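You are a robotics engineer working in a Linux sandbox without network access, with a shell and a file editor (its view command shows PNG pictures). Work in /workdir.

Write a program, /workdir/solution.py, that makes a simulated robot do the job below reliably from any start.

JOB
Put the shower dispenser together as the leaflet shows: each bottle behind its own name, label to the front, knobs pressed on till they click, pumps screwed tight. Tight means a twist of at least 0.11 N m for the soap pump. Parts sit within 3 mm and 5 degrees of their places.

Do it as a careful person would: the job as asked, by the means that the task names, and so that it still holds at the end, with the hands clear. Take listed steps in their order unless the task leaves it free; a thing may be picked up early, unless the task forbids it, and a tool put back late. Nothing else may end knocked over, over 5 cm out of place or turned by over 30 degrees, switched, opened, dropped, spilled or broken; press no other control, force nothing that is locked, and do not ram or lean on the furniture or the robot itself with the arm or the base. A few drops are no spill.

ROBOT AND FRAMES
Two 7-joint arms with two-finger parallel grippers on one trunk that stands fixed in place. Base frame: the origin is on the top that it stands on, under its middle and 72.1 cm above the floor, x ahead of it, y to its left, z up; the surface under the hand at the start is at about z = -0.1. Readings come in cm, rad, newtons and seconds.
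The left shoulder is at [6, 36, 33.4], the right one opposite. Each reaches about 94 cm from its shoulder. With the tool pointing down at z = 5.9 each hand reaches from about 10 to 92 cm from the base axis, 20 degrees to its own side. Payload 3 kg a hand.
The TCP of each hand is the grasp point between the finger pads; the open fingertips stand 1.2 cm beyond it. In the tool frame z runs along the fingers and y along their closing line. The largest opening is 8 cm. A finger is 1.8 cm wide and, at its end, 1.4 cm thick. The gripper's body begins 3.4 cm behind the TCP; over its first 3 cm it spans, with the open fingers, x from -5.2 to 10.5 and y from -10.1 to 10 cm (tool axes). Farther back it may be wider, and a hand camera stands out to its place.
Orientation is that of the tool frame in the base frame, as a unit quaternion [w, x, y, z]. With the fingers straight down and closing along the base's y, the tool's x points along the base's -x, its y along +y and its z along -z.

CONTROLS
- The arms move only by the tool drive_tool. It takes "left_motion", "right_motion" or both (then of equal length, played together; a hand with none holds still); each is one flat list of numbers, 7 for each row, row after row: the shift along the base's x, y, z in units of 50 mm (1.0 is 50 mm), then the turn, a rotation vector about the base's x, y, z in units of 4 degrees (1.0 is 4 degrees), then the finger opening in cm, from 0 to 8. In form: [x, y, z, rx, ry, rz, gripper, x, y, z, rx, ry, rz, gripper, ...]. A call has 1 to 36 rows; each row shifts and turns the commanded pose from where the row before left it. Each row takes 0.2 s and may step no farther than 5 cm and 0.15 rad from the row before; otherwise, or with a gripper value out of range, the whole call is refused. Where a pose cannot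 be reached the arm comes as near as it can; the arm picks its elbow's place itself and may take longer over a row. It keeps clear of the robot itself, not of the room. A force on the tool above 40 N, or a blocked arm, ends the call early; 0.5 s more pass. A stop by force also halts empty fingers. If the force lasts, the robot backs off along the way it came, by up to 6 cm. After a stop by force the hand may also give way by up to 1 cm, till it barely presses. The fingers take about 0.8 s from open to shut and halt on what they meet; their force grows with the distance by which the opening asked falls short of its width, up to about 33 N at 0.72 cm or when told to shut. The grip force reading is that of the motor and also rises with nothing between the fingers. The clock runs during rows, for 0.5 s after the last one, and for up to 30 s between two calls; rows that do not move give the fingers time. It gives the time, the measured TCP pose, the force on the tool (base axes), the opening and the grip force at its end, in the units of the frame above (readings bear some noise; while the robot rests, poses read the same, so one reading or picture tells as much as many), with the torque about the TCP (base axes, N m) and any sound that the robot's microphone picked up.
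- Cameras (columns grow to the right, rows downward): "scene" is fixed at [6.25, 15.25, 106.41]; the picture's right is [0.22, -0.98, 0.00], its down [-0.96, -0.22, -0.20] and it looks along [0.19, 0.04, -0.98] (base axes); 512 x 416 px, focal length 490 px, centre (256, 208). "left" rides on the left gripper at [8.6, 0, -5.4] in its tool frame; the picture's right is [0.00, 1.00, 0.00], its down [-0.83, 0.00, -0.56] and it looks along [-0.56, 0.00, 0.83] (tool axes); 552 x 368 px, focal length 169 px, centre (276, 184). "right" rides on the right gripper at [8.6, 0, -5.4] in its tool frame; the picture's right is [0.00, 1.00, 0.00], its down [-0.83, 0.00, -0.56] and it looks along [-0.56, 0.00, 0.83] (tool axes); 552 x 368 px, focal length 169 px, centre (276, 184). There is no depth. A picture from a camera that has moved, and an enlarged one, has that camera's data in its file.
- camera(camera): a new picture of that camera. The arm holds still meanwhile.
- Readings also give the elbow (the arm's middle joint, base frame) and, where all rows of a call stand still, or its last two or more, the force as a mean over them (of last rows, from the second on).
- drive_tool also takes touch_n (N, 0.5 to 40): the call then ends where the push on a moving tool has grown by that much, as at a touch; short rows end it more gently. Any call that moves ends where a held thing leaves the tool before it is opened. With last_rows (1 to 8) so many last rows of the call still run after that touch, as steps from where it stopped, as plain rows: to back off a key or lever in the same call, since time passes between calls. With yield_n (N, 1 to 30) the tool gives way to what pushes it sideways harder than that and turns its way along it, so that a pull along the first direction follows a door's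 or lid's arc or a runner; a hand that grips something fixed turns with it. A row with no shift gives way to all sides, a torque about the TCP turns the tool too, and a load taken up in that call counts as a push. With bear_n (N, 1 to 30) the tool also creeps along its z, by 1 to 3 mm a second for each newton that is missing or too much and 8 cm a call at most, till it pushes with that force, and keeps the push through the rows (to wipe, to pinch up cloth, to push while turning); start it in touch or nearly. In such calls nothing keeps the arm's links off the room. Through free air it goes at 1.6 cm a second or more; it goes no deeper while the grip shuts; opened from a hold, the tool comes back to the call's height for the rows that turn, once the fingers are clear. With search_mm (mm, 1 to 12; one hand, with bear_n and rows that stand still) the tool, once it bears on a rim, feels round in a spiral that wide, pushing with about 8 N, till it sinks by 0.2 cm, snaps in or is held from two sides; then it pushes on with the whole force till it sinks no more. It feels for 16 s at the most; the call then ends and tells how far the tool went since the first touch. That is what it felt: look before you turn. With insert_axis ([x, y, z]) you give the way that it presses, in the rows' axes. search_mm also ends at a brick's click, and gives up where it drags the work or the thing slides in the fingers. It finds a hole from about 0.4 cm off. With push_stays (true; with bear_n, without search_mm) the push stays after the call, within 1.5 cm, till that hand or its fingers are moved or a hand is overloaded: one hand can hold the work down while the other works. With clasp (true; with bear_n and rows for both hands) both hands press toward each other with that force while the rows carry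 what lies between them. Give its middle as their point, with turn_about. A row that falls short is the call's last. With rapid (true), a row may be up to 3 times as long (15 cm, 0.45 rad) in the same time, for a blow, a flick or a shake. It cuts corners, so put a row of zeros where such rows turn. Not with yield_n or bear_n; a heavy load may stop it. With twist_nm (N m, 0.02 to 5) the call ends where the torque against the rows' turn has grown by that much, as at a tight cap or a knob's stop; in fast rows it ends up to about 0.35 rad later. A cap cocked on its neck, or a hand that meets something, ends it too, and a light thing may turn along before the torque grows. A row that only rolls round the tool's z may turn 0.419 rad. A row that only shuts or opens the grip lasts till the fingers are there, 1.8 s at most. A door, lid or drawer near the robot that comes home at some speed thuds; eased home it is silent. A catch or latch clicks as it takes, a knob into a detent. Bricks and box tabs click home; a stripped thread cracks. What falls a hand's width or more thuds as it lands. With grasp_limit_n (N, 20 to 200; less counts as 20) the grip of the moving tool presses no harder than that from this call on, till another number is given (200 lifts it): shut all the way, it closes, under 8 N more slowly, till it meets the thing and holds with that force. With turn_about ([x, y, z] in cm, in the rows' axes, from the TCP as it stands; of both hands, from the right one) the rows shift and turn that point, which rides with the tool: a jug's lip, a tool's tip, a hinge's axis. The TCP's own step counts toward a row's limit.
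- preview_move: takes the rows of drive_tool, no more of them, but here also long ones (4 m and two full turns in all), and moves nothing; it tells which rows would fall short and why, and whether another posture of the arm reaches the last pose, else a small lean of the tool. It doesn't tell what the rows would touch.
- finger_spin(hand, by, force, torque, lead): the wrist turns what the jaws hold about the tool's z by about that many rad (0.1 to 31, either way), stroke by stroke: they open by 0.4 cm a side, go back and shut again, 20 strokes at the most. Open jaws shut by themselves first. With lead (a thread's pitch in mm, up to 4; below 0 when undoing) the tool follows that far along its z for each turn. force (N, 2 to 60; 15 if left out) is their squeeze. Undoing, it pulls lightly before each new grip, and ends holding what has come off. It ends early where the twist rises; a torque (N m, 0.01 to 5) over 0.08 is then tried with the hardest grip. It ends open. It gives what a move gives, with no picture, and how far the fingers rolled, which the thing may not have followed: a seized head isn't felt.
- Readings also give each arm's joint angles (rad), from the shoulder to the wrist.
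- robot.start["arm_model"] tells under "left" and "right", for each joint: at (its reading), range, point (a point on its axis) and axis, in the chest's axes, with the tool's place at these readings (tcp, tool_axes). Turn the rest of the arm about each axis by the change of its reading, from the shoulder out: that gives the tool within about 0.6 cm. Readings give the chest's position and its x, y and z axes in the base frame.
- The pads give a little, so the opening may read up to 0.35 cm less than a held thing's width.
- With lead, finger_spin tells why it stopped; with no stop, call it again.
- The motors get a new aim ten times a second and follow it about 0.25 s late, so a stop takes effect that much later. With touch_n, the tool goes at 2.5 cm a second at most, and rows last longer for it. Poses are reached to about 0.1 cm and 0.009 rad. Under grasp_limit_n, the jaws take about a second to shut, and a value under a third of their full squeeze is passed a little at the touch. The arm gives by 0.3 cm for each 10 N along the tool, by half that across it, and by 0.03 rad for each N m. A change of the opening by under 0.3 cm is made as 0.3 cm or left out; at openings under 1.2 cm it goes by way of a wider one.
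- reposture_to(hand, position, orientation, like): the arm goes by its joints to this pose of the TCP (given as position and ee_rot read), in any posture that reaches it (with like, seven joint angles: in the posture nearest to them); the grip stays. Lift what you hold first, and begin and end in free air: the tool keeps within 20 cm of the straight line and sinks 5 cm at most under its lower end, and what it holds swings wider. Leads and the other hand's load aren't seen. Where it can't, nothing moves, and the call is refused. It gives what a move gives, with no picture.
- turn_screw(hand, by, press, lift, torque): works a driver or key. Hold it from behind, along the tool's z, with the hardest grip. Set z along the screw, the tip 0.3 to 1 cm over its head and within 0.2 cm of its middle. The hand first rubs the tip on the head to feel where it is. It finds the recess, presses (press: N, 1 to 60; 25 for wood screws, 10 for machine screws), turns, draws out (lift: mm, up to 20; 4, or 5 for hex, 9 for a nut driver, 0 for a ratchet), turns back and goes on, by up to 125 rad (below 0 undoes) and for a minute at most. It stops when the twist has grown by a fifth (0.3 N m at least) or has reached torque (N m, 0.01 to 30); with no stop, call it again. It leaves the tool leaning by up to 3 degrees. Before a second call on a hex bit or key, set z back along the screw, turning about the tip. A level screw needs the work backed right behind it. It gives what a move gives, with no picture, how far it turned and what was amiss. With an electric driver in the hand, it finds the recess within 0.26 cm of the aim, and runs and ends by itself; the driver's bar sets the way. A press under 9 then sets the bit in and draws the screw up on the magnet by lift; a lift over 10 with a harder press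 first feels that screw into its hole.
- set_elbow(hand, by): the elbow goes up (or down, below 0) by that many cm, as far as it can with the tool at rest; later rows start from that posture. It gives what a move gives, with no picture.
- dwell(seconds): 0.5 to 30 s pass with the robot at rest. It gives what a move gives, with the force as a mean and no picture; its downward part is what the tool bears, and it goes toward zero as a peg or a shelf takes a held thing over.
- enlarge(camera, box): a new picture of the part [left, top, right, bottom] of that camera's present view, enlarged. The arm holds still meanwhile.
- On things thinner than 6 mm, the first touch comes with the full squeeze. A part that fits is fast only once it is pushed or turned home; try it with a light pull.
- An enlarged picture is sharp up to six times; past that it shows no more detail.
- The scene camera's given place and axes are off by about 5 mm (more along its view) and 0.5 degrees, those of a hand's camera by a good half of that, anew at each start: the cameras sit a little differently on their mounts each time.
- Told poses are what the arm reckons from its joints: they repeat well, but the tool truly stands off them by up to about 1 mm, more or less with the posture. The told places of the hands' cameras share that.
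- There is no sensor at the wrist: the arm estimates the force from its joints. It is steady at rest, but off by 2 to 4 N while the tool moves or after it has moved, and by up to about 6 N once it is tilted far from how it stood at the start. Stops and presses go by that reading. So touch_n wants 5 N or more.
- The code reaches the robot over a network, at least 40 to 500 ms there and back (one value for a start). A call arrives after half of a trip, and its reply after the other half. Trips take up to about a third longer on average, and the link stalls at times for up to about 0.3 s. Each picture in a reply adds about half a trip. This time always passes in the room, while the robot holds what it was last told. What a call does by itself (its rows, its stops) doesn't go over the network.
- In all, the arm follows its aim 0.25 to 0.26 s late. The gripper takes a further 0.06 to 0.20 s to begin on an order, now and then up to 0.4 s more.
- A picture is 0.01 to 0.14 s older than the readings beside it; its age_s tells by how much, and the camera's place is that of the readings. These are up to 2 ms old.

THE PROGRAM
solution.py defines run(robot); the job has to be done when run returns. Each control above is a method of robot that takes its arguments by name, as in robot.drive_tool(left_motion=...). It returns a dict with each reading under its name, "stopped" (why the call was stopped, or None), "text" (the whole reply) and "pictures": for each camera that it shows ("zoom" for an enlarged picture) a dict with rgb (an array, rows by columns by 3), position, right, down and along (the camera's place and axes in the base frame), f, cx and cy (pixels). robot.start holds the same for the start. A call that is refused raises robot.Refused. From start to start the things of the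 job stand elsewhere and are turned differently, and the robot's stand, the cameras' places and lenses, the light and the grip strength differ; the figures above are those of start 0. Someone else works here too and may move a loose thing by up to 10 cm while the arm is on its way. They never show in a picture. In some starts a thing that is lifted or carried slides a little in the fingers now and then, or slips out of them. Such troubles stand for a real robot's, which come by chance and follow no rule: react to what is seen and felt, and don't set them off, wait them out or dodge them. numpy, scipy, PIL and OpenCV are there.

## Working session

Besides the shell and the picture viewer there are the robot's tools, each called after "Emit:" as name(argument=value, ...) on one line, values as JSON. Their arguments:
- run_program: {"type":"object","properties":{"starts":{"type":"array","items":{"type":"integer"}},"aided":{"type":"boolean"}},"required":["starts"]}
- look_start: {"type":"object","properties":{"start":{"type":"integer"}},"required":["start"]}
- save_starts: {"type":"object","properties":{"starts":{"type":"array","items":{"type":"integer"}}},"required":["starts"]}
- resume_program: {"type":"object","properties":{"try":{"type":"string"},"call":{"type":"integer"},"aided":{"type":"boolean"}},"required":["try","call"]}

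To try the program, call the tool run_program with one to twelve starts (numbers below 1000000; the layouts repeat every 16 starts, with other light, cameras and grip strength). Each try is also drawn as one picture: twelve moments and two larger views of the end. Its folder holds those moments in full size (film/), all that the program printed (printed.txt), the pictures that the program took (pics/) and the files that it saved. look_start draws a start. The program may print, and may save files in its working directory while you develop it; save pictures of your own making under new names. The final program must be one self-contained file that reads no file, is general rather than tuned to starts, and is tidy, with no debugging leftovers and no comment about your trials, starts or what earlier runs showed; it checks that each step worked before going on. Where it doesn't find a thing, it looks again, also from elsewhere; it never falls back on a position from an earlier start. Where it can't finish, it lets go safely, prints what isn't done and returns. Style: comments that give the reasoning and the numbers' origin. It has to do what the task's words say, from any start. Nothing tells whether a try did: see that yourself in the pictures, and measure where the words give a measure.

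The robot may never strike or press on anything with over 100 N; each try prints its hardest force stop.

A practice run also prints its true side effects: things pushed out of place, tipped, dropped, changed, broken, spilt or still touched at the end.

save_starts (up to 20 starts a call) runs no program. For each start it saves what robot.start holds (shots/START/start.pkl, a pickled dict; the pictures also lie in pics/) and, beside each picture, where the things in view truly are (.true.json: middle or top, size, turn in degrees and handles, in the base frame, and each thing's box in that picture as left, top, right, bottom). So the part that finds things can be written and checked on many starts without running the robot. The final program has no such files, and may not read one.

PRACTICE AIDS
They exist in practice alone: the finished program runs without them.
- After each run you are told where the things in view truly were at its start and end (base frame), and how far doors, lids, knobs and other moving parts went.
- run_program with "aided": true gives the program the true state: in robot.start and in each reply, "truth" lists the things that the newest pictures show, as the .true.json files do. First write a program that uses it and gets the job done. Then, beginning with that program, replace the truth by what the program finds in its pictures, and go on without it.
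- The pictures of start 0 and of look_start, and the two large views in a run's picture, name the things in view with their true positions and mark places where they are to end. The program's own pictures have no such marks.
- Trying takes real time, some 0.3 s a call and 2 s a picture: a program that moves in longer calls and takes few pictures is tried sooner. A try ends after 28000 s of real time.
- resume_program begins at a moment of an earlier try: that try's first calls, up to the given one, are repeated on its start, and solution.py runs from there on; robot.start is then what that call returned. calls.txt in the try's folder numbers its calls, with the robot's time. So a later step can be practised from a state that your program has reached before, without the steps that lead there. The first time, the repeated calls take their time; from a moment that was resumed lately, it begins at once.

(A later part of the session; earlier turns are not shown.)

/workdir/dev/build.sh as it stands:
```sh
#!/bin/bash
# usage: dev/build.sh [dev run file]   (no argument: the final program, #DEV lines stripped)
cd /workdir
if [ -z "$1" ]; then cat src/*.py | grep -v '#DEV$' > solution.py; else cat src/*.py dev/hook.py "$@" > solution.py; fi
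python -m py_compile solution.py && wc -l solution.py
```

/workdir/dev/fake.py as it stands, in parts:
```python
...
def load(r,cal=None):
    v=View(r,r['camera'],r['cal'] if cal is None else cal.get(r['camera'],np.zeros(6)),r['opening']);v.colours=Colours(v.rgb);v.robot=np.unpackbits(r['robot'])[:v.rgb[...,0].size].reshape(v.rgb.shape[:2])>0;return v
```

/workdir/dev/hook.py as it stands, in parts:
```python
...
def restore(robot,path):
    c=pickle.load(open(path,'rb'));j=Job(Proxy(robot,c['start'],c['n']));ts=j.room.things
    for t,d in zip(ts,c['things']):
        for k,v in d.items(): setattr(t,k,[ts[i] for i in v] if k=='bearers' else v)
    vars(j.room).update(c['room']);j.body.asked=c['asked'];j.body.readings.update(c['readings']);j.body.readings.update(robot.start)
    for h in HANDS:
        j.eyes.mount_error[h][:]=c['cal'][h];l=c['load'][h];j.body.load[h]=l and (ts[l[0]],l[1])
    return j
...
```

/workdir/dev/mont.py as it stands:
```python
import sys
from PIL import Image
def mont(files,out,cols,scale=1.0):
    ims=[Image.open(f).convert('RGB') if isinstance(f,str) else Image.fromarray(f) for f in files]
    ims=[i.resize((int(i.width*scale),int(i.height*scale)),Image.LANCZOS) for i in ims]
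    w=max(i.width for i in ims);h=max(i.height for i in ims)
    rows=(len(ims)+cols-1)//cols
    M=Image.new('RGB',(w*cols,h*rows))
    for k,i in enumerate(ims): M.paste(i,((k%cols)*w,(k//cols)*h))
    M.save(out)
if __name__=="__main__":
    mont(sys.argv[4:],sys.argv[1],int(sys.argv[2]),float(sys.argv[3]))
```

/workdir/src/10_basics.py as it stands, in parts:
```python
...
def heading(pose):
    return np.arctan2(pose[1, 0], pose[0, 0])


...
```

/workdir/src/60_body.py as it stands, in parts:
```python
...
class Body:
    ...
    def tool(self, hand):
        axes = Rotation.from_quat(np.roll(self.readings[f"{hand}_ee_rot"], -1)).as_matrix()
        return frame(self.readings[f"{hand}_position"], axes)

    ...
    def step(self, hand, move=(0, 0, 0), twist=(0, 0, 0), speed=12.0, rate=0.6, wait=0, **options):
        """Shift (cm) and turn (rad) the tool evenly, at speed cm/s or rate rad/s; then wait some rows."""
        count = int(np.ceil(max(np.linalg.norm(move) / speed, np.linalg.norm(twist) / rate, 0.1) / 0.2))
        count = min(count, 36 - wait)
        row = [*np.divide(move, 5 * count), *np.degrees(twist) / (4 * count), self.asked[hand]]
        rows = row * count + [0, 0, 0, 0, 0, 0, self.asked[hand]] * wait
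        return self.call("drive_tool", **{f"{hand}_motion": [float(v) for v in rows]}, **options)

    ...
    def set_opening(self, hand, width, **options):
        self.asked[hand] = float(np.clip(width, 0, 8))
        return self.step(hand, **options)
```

Emit:
resume_program(try="020_start2", call=300, aided=true)

```text
start 2: the program ran to its end; ended at 639 s after 82 calls; force stops 0; side effects: none; picture: runs/022_start2/film.png
truly, at the start (base frame, cm): dispenser caddy middle [40.7, -19.9, 5.7], turned -82.0 degrees; drip dish middle [29.3, -40.5, 0.4], turned -75.0 degrees; shampoo bottle middle [23.4, 5.8, 5.6], turned -66.0 degrees; conditioner bottle middle [26.1, 17.1, 5.6], turned -66.0 degrees; body wash bottle middle [15.9, -12.8, 5.6], turned -105.0 degrees; locking bar middle [39.6, 8.2, 1.0], turned -84.0 degrees; lock knob middle [38.3, -38.4, 0.7], turned -95.0 degrees; lock knob middle [39.3, -51.8, 0.7], turned -117.0 degrees; soap pump middle [44.9, -41.6, 6.9], turned -84.0 degrees; soap pump middle [45.7, -48.5, 6.9], turned -84.0 degrees; soap pump middle [46.4, -55.5, 6.9], turned -84.0 degrees; leaflet middle [59.2, -25.0, 12.9], turned -84.0 degrees
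truly, at the end (base frame, cm): dispenser caddy middle [40.7, -19.9, 5.7], turned -82.0 degrees; drip dish middle [37.9, -20.2, 1.2], turned -82.0 degrees; shampoo bottle middle [41.9, -12.8, 6.4], turned -82.0 degrees; conditioner bottle middle [43.0, -19.5, 6.4], turned -82.0 degrees; body wash bottle middle [44.0, -26.2, 6.4], turned -81.0 degrees; locking bar middle [43.0, -19.6, 9.9], turned -82.0 degrees; lock knob middle [41.3, -8.9, 11.3], turned -84.0 degrees; soap pump middle [41.5, -13.8, 8.4], turned -21.0 degrees; leaflet middle [59.2, -25.0, 12.9], turned -84.0 degrees
.0 [2.0, 15.3] []
7.70 [-6.72 2.23 10.97 yaw -21.4 tilt 0.3] [1.7, 0.4, 4.0] -0.36 1.243 -101.0 [2.0, 15.3] []
8.05 [-6.72 2.21 10.96 yaw -41.4 tilt 0.3] [0.2, 1.5, 3.7] -0.11 1.59 -121.0 [2.0, 15.3] []
open [-6.72 2.21 10.84 yaw -41.4 tilt 0.3] [0.4, 0.4, 0.3] -0.05 1.59 -121.0 [2.0, 15.3] []
regrip [-6.73 2.22 10.84 yaw -41.4 tilt 0.4] [2.2, -0.3, 0.4] -0.03 -1.56 -120.0 [2.0, 15.3] []
8.40 [-6.75 2.20 10.82 yaw -61.4 tilt 0.6] [0.5, -0.4, 3.8] -0.18 -1.222 -140.0 [2.0, 15.3] []
8.75 [-6.77 2.21 10.79 yaw -81.3 tilt 0.4] [-1.1, -0.4, 7.3] -0.18 -0.883 -160.0 [1.9, 15.2] []
9.10 [-6.79 2.22 10.78 yaw -101.4 tilt 0.3] [-0.4, -1.4, 2.9] -0.1 -0.538 180.0 [1.9, 15.2] []
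9.45 [-6.79 2.24 10.78 yaw -121.5 tilt 0.4] [0.7, 1.1, 5.6] -0.02 -0.202 160.0 [1.9, 15.2] []
9.80 [-6.84 2.22 10.76 yaw -141.8 tilt 0.4] [1.4, 0.5, 2.9] -0.17 0.152 139.0 [1.9, 15.2] []
10.15 [-6.84 2.25 10.74 yaw -161.5 tilt 0.4] [-1.0, -0.4, 6.1] 0.03 0.489 120.0 [1.9, 15.2] []
10.50 [-6.84 2.26 10.72 yaw 178.3 tilt 0.5] [-0.5, -0.7, 5.1] -0.36 0.841 99.0 [1.8, 15.2] []
10.85 [-6.81 2.30 10.70 yaw 158.0 tilt 0.5] [0.6, -0.8, 5.4] -0.07 1.197 79.0 [1.8, 15.1] []
11.20 [-6.78 2.31 10.69 yaw 138.1 tilt 0.5] [0.6, 1.0, 1.7] -0.06 1.546 59.0 [1.8, 15.1] []
open [-6.80 2.31 10.58 yaw 138.1 tilt 0.4] [1.4, 0.6, -1.6] 0.13 1.546 59.0 [1.8, 15.1] []
regrip [-6.80 2.32 10.50 yaw 138.4 tilt 0.3] [1.2, 0.1, 0.6] -0.18 -1.609 59.0 [1.8, 15.1] []
11.55 [-6.81 2.34 10.48 yaw 118.2 tilt 0.3] [-0.8, -2.1, 4.9] 0.0 -1.246 39.0 [1.8, 15.1] []
11.90 [-6.81 2.34 10.46 yaw 98.2 tilt 0.3] [1.4, -1.6, 2.9] -0.06 -0.888 19.0 [1.8, 15.1] []
12.25 [-6.81 2.31 10.44 yaw 78.1 tilt 0.2] [0.7, -0.3, 3.4] -0.05 -0.525 -1.0 [1.8, 15.1] []
12.60 [-6.79 2.26 10.44 yaw 58.3 tilt 0.3] [1.6, -1.6, 4.4] 0.17 -0.166 -20.0 [1.8, 15.1] []
12.95 [-6.79 2.24 10.41 yaw 49.4 tilt 0.4] [1.1, -0.5, 1.2] -0.1 -0.012 -21.0 [1.8, 15.1] ['stopped in row 3 (right hand): the torque grew by the amount']
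13.30 [-6.81 2.30 10.40 yaw 47.7 tilt 0.3] [2.1, 1.4, 1.6] -0.19 0.028 -19.0 [1.8, 15.1] ['stopped in row 2 (right hand): the torque grew by the amount']
13.65 [-6.80 2.30 10.39 yaw 43.6 tilt 0.4] [1.8, 0.8, 0.4] -0.15 0.103 -20.0 [1.8, 15.1] ['stopped in row 3 (right hand): the torque grew by the amount']
14.00 [-6.80 2.39 10.39 yaw 40.0 tilt 0.5] [3.3, 0.6, 1.3] 0.01 0.175 -21.0 [1.8, 15.1] ['stopped in row 3 (right hand): the torque grew by the amount']
open [-6.80 2.39 10.38 yaw 40.0 tilt 0.5] [2.9, 0.4, 0.9] 0.0 0.175 -21.0 [1.8, 15.1] []
```

```bash
cd /workdir && R=runs/022_start2; head -32 $R/printed.txt | cut -c1-330; python dev/mont.py /tmp/m.png 3 1 $R/v*spin*
```

```text
a [-6.84 2.33 11.44 yaw 59.8 tilt 0.2] [2.2, 0.4, 1.0] 0.01 -0.209 -20.0 [2.4, 15.7] ['stopped in row 10 (right hand): the force on the tool change']
{'name': 'soap pump', 'centre': [41.7, -13.7, 9.0], 'size': [3.2, 5.2, 13.3], 'yaw': -20.0, 'tilt': 0, 'foot_top_z': [2.4, 15.7]}
0.35 [-6.80 2.30 11.42 yaw 39.8 tilt 0.2] [-0.7, -2.1, 3.4] -0.13 0.154 -40.0 [2.3, 15.7] []
0.70 [-6.78 2.28 11.42 yaw 19.7 tilt 0.1] [0.1, -0.1, 3.9] -0.03 0.517 -60.0 [2.3, 15.6] []
1.05 [-6.77 2.29 11.40 yaw -0.4 tilt 0.1] [-0.6, 1.1, 4.9] -0.12 0.873 -80.0 [2.3, 15.6] []
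1.40 [-6.77 2.28 11.38 yaw -20.5 tilt 0.1] [-0.5, 0.2, 5.4] -0.27 1.227 -100.0 [2.3, 15.6] []
1.75 [-6.77 2.25 11.37 yaw -40.6 tilt 0.1] [-0.1, 1.1, 2.9] -0.18 1.58 -120.0 [2.3, 15.6] []
open [-6.79 2.22 11.23 yaw -40.6 tilt 0.1] [0.6, 1.3, -1.0] -0.2 1.581 -120.0 [2.3, 15.6] []
regrip [-6.80 2.17 11.22 yaw -40.3 tilt 0.3] [1.1, 0.1, 0.4] -0.12 -1.566 -120.0 [2.3, 15.6] []
2.10 [-6.79 2.21 11.19 yaw -60.6 tilt 0.3] [0.2, 0.0, 6.1] -0.22 -1.211 -140.0 [2.3, 15.6] []
2.45 [-6.84 2.21 11.17 yaw -80.5 tilt 0.1] [0.7, -0.5, 4.2] -0.24 -0.88 -160.0 [2.2, 15.5] []
2.80 [-6.85 2.20 11.14 yaw -100.7 tilt 0.2] [0.3, 2.1, 5.9] -0.15 -0.543 180.0 [2.2, 15.5] []
3.15 [-6.87 2.17 11.12 yaw -120.7 tilt 0.3] [1.8, -1.2, 3.1] -0.14 -0.197 160.0 [2.2, 15.5] []
3.50 [-6.88 2.24 11.10 yaw -140.8 tilt 0.1] [1.5, -1.4, 4.9] 0.15 0.138 140.0 [2.2, 15.5] []
3.85 [-6.87 2.22 11.08 yaw -160.8 tilt 0.3] [0.5, -0.6, 4.8] 0.03 0.483 119.0 [2.2, 15.5] []
4.20 [-6.85 2.21 11.07 yaw 178.9 tilt 0.2] [1.1, 1.0, 3.8] 0.02 0.829 99.0 [2.2, 15.5] []
4.55 [-6.84 2.22 11.07 yaw 159.0 tilt 0.2] [0.9, -0.9, 4.1] -0.21 1.171 79.0 [2.1, 15.4] []
4.90 [-6.86 2.22 11.05 yaw 139.0 tilt 0.2] [1.2, -1.2, 5.1] 0.24 1.524 59.0 [2.1, 15.4] []
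open [-6.86 2.21 11.06 yaw 139.2 tilt 0.2] [1.8, 0.0, -0.5] 0.22 1.522 59.0 [2.1, 15.4] []
regrip [-6.82 2.26 11.11 yaw 138.9 tilt 0.7] [1.2, -0.4, 0.1] -0.07 -1.599 60.0 [2.1, 15.4] []
5.25 [-6.80 2.29 11.08 yaw 119.3 tilt 0.6] [1.2, 0.0, 5.0] 0.08 -1.255 40.0 [2.1, 15.4] []
5.60 [-6.80 2.29 11.06 yaw 99.1 tilt 0.4] [-0.9, -1.4, 5.4] 0.15 -0.897 20.0 [2.1, 15.4] []
5.95 [-6.79 2.31 11.07 yaw 79.0 tilt 0.5] [-1.9, -0.6, 5.6] -0.12 -0.538 0.0 [2.1, 15.4] []
6.30 [-6.77 2.31 11.05 yaw 58.7 tilt 0.5] [-1.0, -0.5, 5.0] -0.04 -0.173 -21.0 [2.0, 15.4] []
6.65 [-6.77 2.32 11.03 yaw 38.8 tilt 0.6] [0.1, -1.3, 4.8] 0.15 0.19 -41.0 [2.0, 15.4] []
7.00 [-6.78 2.31 10.99 yaw 19.0 tilt 0.5] [0.2, -1.8, 6.7] -0.01 0.543 -60.0 [2.0, 15.3] []
7.35 [-6.74 2.28 10.98 yaw -1.3 tilt 0.3] [-0.2, 0.5, 3.7] 0.04 0.897 -81.0 [2.0, 15.3] []
7.70 [-6.72 2.23 10.97 yaw -21.4 tilt 0.3] [1.7, 0.4, 4.0] -0.36 1.243 -101.0 [2.0, 15.3] []
8.05 [-6.72 2.21 10.96 yaw -41.4 tilt 0.3] [0.2, 1.5, 3.7] -0.11 1.59 -121.0 [2.0, 15.3] []
open [-6.72 2.21 10.84 yaw -41.4 tilt 0.3] [0.4, 0.4, 0.3] -0.05 1.59 -121.0 [2.0, 15.3] []
regrip [-6.73 2.22 10.84 yaw -41.4 tilt 0.4] [2.2, -0.3, 0.4] -0.03 -1.56 -120.0 [2.0, 15.3] []
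8.40 [-6.75 2.20 10.82 yaw -61.4 tilt 0.6] [0.5, -0.4, 3.8] -0.18 -1.222 -140.0 [2.0, 15.3] []
```

View /tmp/m.png

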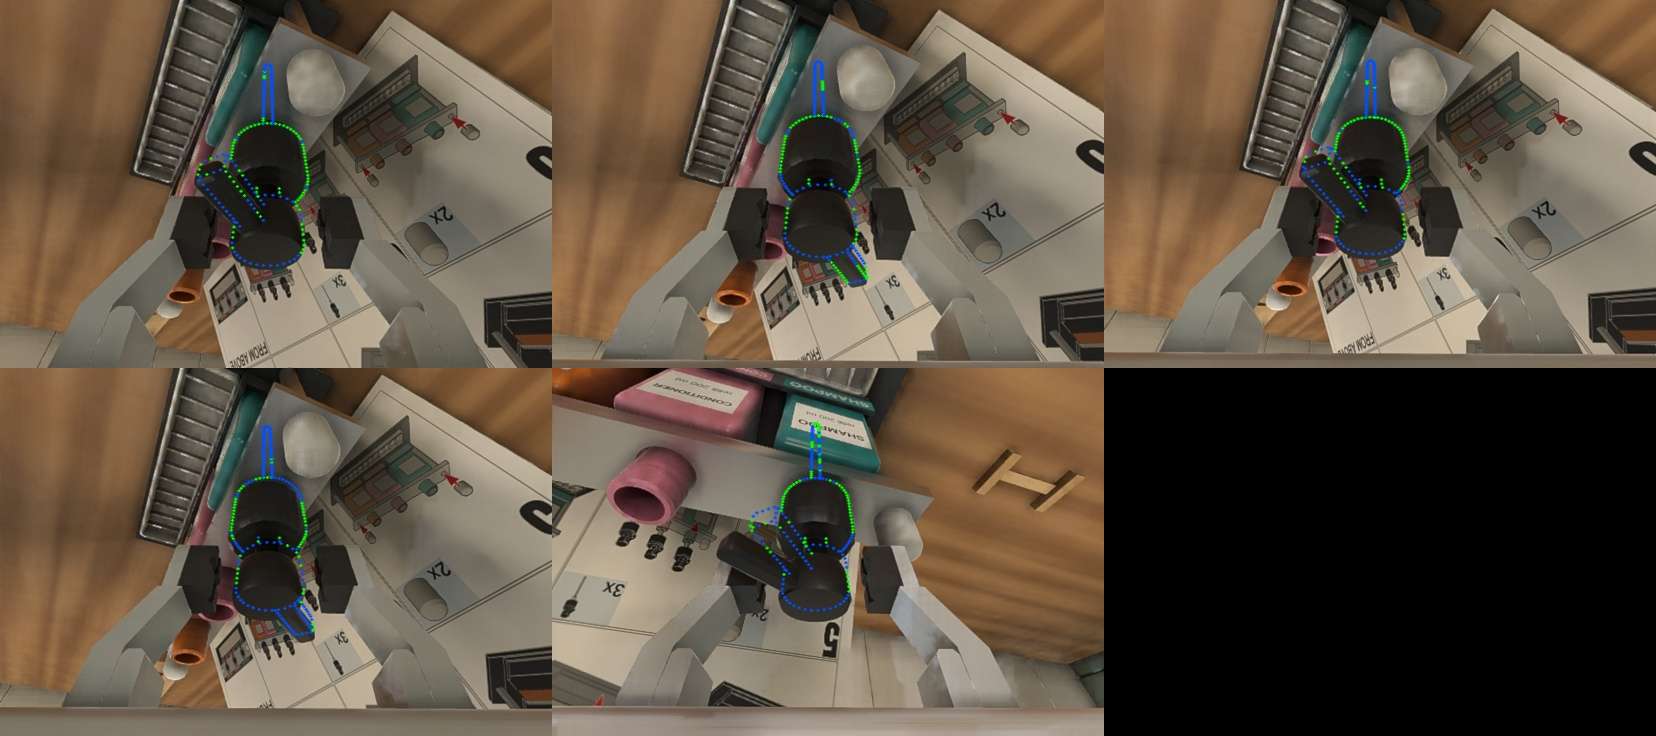

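```bash
cd /workdir
grep -n "" runs/022_start2/trace.txt | tail -14 | cut -c1-200
cat > dev/r1.py <<'E'
def run(robot):
    j=restore(robot,'/workdir/runs/020_start2/ck_on.pkl');t0=time.time();H=j.handling;b=j.body;k=j.kit
    p=k.pumps[0];h='right';A=b.arms[h]
    grip=b.load[h][1]
    def st(tag):
        r=b.readings;t=min((t for t in r['truth'] if 'pump' in t['name']),key=lambda t:abs(t['centre'][1]+13))
        print(tag,round(np.degrees(heading(b.tool(h)@grip)),1),r[h+'_ft_torque'][2],r[h+'_grasp_force'],t['yaw'],[t['yaw'] for t in r['truth'] if t['name'][:4] in('disp','sham')],[l[:40] for l in r['text'].split('\n') if not l.startswith(('left','right','chest','t:','truth'))])
    b.set_opening(h,3,wait=3);b.set_opening(h,0,wait=6,grasp_limit_n=20.);st('a')
    for i in range(30):
        b.step(h,twist=(0,0,-.03),rate=.15);st(i)
    for i in range(8):
        b.step(h,twist=(0,0,.02),rate=.15);st('back')
    b.set_opening(h,3,wait=3);b.step(h,twist=(0,0,.6));b.set_opening(h,0,wait=6,grasp_limit_n=200.);st('full')
    for i in range(36):
        b.step(h,twist=(0,0,-.03),rate=.15);st(i)
        if abs(b.readings[h+'_ft_torque'][2])>1.2 or 'heard' in b.readings['text']: break
    b.set_opening(h,3.7,wait=3);st('open')
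E
dev/build.sh dev/r1.py
```

```text
69:369 618.9 drive_tool {'right_motion': ([-0.03, 0.05, -0.04, -0.14, 0.46, 0.26], 3, 3.7)} -> [41.97, -12.8, 16.63] F [1.4, 0.5, -0.8] M [-0.11, 0.05, -0.18] w 3.68 0.0 
70:370 620.6 drive_tool {'right_motion': ([0.01, -0.03, -2.18, -0.16, -0.04, -0.26], 5, 3.7), 'touch_n': 7.0} -> [42.0, -12.82, 14.42] F [1.3, 0.3, 0.4] M [-0.31, 0.18, -0.24] w 3.68 0.1 
71:371 622.6 drive_tool {'right_motion': ([0.0, 0.0, 0.0, 0.0, 0.0, 0.0], 4, 0.0)} -> [41.99, -12.84, 14.37] F [1.2, 0.1, 0.6] M [-0.26, 0.18, -0.18] w 2.36 32.1 
72:372 624.8 drive_tool {'right_motion': ([0.0, 0.0, 0.0, 0.0, 0.0, -20.05], 5, 0.0), 'twist_nm': 0.5, 'bear_n': 5.0} -> [42.01, -12.8, 14.35] F [-0.8, -2.1, 4.9] M [0.0, 0.18, 0.0] w 2.36 31.6 
73:373 626.5 drive_tool {'right_motion': ([0.0, 0.0, 0.0, 0.0, 0.0, -20.05], 5, 0.0), 'twist_nm': 0.5, 'bear_n': 5.0} -> [42.0, -12.79, 14.33] F [1.4, -1.6, 2.9] M [0.02, 0.35, -0.06] w 2.36 32.4 
74:374 628.3 drive_tool {'right_motion': ([0.0, 0.0, 0.0, 0.0, 0.0, -20.05], 5, 0.0), 'twist_nm': 0.5, 'bear_n': 5.0} -> [41.96, -12.79, 14.31] F [0.7, -0.3, 3.4] M [-0.05, 0.23, -0.05] w 2.36 31.9 
75:375 630.4 drive_tool {'right_motion': ([0.0, 0.0, 0.0, 0.0, 0.0, -20.05], 5, 0.0), 'twist_nm': 0.5, 'bear_n': 5.0} -> [41.91, -12.79, 14.31] F [1.6, -1.6, 4.4] M [-0.05, 0.16, 0.17] w 2.36 32.0 
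76:376 632.0 drive_tool {'right_motion': ([0.0, 0.0, 0.0, 0.0, 0.0, -20.05], 5, 0.0), 'twist_nm': 0.5, 'bear_n': 5.0} -> [41.91, -12.79, 14.28] F [1.1, -0.5, 1.2] M [0.07, 0.26, -0.1] w 2.32 32.5 stop
77:377 633.1 drive_tool {'right_motion': ([0.0, 0.0, 0.0, 0.0, 0.0, -20.05], 5, 0.0), 'twist_nm': 0.5, 'bear_n': 5.0} -> [41.94, -12.76, 14.27] F [2.1, 1.4, 1.6] M [-0.13, 0.36, -0.19] w 2.34 32.0 sto
78:378 634.4 drive_tool {'right_motion': ([0.0, 0.0, 0.0, 0.0, 0.0, -20.05], 5, 0.0), 'twist_nm': 0.5, 'bear_n': 5.0} -> [41.95, -12.76, 14.26] F [1.8, 0.8, 0.4] M [-0.12, 0.11, -0.15] w 2.36 32.3 sto
79:379 635.6 drive_tool {'right_motion': ([0.0, 0.0, 0.0, 0.0, 0.0, -20.05], 5, 0.0), 'twist_nm': 0.5, 'bear_n': 5.0} -> [42.03, -12.74, 14.26] F [3.3, 0.6, 1.3] M [0.0, 0.32, 0.01] w 2.36 32.0 stoppe
80:380 637.3 drive_tool {'right_motion': ([0.0, 0.0, 0.0, 0.0, 0.0, 0.0], 4, 3.7)} -> [42.03, -12.74, 14.25] F [2.9, 0.4, 0.9] M [0.02, 0.35, 0.0] w 3.66 0.0 
81:381 638.5 dwell {'seconds': 0.5} -> [42.03, -12.74, 14.26] F [2.8, 0.5, 1.0] M [0.01, 0.35, -0.01] w 3.66 0.1 
82:382 None enlarge {'camera': 'right', 'box': [96, 114, 476, 368]} -> None F None M None w None None 
1809 solution.py
```

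Emit:
resume_program(try="022_start2", call=374, aided=true)

```text
start 2: the program ran to its end; ended at 710 s after 80 calls; force stops 0; side effects: sd pump0 is still touched; picture: runs/023_start2/film.png
truly, at the start (base frame, cm): dispenser caddy middle [40.7, -19.9, 5.7], turned -82.0 degrees; drip dish middle [29.3, -40.5, 0.4], turned -75.0 degrees; shampoo bottle middle [23.4, 5.8, 5.6], turned -66.0 degrees; conditioner bottle middle [26.1, 17.1, 5.6], turned -66.0 degrees; body wash bottle middle [15.9, -12.8, 5.6], turned -105.0 degrees; locking bar middle [39.6, 8.2, 1.0], turned -84.0 degrees; lock knob middle [38.3, -38.4, 0.7], turned -95.0 degrees; lock knob middle [39.3, -51.8, 0.7], turned -117.0 degrees; soap pump middle [44.9, -41.6, 6.9], turned -84.0 degrees; soap pump middle [45.7, -48.5, 6.9], turned -84.0 degrees; soap pump middle [46.4, -55.5, 6.9], turned -84.0 degrees; leaflet middle [59.2, -25.0, 12.9], turned -84.0 degrees
truly, at the end (base frame, cm): dispenser caddy middle [40.7, -19.9, 5.7], turned -81.0 degrees; drip dish middle [37.9, -20.2, 1.2], turned -82.0 degrees; shampoo bottle middle [41.8, -12.8, 6.5], turned -82.0 degrees; conditioner bottle middle [43.0, -19.5, 6.4], turned -81.0 degrees; body wash bottle middle [44.0, -26.2, 6.4], turned -81.0 degrees; locking bar middle [42.8, -19.6, 9.9], turned -81.0 degrees; lock knob middle [44.5, -30.2, 11.3], turned -117.0 degrees; lock knob middle [41.3, -8.9, 11.3], turned -84.0 degrees; soap pump middle [41.4, -13.7, 8.4], turned -21.0 degrees; soap pump middle [45.7, -48.5, 6.9], turned -84.0 degrees; soap pump middle [46.4, -55.5, 6.9], turned -84.0 degrees; leaflet middle [59.2, -25.0, 12.9], turned -84.0 degrees
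.4 0.29 17.4 -22.0 [-82.0, -83.0] []
19 -37.3 0.29 18.1 -22.0 [-82.0, -83.0] []
20 -38.6 0.39 17.8 -22.0 [-82.0, -83.0] []
21 -40.5 0.42 18.1 -22.0 [-82.0, -83.0] []
22 -42.1 0.3 19.1 -22.0 [-82.0, -83.0] []
23 -44.0 0.38 20.2 -22.0 [-82.0, -83.0] []
24 -45.6 0.59 20.3 -22.0 [-82.0, -83.0] []
25 -47.3 0.35 20.5 -22.0 [-82.0, -83.0] []
26 -49.1 0.48 20.0 -22.0 [-82.0, -83.0] []
27 -50.8 0.58 20.9 -22.0 [-82.0, -83.0] []
28 -52.3 0.3 20.2 -22.0 [-82.0, -83.0] []
29 -54.2 0.82 20.7 -22.0 [-82.0, -83.0] []
back -53.5 0.49 19.4 -22.0 [-82.0, -83.0] []
back -52.1 0.45 16.7 -21.0 [-82.0, -83.0] []
back -51.5 -0.01 16.5 -21.0 [-82.0, -82.0] []
back -50.8 -0.27 17.2 -21.0 [-82.0, -82.0] []
back -49.5 -0.37 16.7 -20.0 [-82.0, -81.0] []
back -48.5 -0.37 16.4 -19.0 [-82.0, -81.0] []
back -47.5 -0.29 16.8 -18.0 [-82.0, -81.0] []
back -46.2 -0.27 17.0 -17.0 [-82.0, -81.0] []
full -11.3 -0.07 31.5 -17.0 [-82.0, -82.0] []
0 -12.8 0.12 31.6 -19.0 [-82.0, -83.0] []
1 -14.4 0.03 32.2 -20.0 [-82.0, -83.0] []
2 -16.1 0.37 32.0 -22.0 [-82.0, -83.0] []
3 -17.2 0.53 32.1 -22.0 [-82.0, -83.0] []
4 -19.2 0.52 32.2 -22.0 [-82.0, -83.0] []
5 -20.9 0.58 32.4 -22.0 [-82.0, -83.0] []
6 -22.7 0.37 31.7 -22.0 [-82.0, -83.0] []
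7 -24.3 0.52 31.7 -22.0 [-82.0, -83.0] []
8 -26.1 0.3 31.3 -22.0 [-82.0, -83.0] []
9 -28.2 0.35 32.1 -22.0 [-82.0, -83.0] []
10 -29.6 0.55 32.1 -22.0 [-82.0, -83.0] []
11 -31.3 0.18 32.3 -22.0 [-82.0, -83.0] []
12 -32.5 0.65 31.9 -22.0 [-82.0, -83.0] []
13 -34.3 0.49 32.2 -22.0 [-82.0, -83.0] []
14 -36.0 0.46 31.5 -22.0 [-82.0, -83.0] []
15 -37.6 0.54 31.9 -22.0 [-82.0, -83.0] []
16 -39.4 0.54 31.1 -22.0 [-82.0, -83.0] []
17 -40.9 0.56 32.5 -22.0 [-82.0, -83.0] []
18 -42.7 0.49 31.9 -22.0 [-82.0, -83.0] []
19 -44.5 0.71 32.4 -22.0 [-82.0, -83.0] []
20 -46.2 0.88 31.9 -22.0 [-82.0, -83.0] []
21 -48.0 0.73 31.9 -22.0 [-82.0, -83.0] []
22 -50.5 0.3 31.8 -21.0 [-82.0, -82.0] []
23 -52.0 0.36 31.4 -21.0 [-82.0, -83.0] []
24 -53.5 0.56 32.2 -21.0 [-82.0, -83.0] []
25 -54.9 0.58 31.4 -22.0 [-82.0, -83.0] []
26 -57.4 0.48 31.5 -22.0 [-82.0, -83.0] []
27 -58.8 0.46 31.8 -22.0 [-82.0, -83.0] []
28 -60.6 0.37 32.3 -22.0 [-82.0, -83.0] []
29 -62.3 0.35 32.4 -22.0 [-82.0, -83.0] []
30 -63.9 0.35 32.4 -22.0 [-82.0, -83.0] []
31 -65.8 0.21 32.3 -22.0 [-82.0, -83.0] []
32 -67.5 0.33 32.1 -21.0 [-82.0, -83.0] []
33 -69.7 0.29 32.4 -21.0 [-82.0, -83.0] []
34 -71.4 0.12 31.7 -21.0 [-82.0, -83.0] []
35 -72.9 0.32 31.9 -21.0 [-82.0, -83.0] []
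open -72.6 0.12 0.1 -21.0 [-81.0, -82.0] []
```

```bash
cd /workdir && head -21 runs/023_start2/printed.txt | tr '\n' ';'
```

```text
a -3.3 0.12 18.6 -1.0 [-82.0, -83.0] [];0 -5.0 0.03 18.3 -2.0 [-82.0, -83.0] [];1 -6.5 -0.01 17.6 -4.0 [-82.0, -83.0] [];2 -8.6 -0.02 17.5 -6.0 [-82.0, -83.0] [];3 -9.9 0.17 18.4 -7.0 [-82.0, -83.0] [];4 -11.8 0.11 18.3 -9.0 [-82.0, -83.0] [];5 -13.7 0.07 17.8 -11.0 [-82.0, -83.0] [];6 -15.0 0.1 18.3 -12.0 [-82.0, -83.0] [];7 -16.9 0.05 17.9 -14.0 [-82.0, -83.0] [];8 -18.6 0.07 17.3 -15.0 [-82.0, -83.0] [];9 -20.4 0.02 18.0 -17.0 [-82.0, -83.0] [];10 -22.1 0.08 17.9 -19.0 [-82.0, -83.0] [];11 -23.8 0.14 18.0 -20.0 [-82.0, -83.0] [];12 -25.4 0.05 18.4 -22.0 [-82.0, -83.0] [];13 -27.2 0.21 17.7 -22.0 [-82.0, -83.0] [];14 -28.9 0.06 17.4 -22.0 [-82.0, -83.0] [];15 -30.8 0.21 16.6 -22.0 [-82.0, -83.0] [];16 -31.8 0.25 16.6 -22.0 [-82.0, -83.0] [];17 -33.6 0.18 17.0 -22.0 [-82.0, -83.0] [];18 -35.4 0.29 17.4 -22.0 [-82.0, -83.0] [];19 -37.3 0.29 18.1 -22.0 [-82.0, -83.0] [];
```

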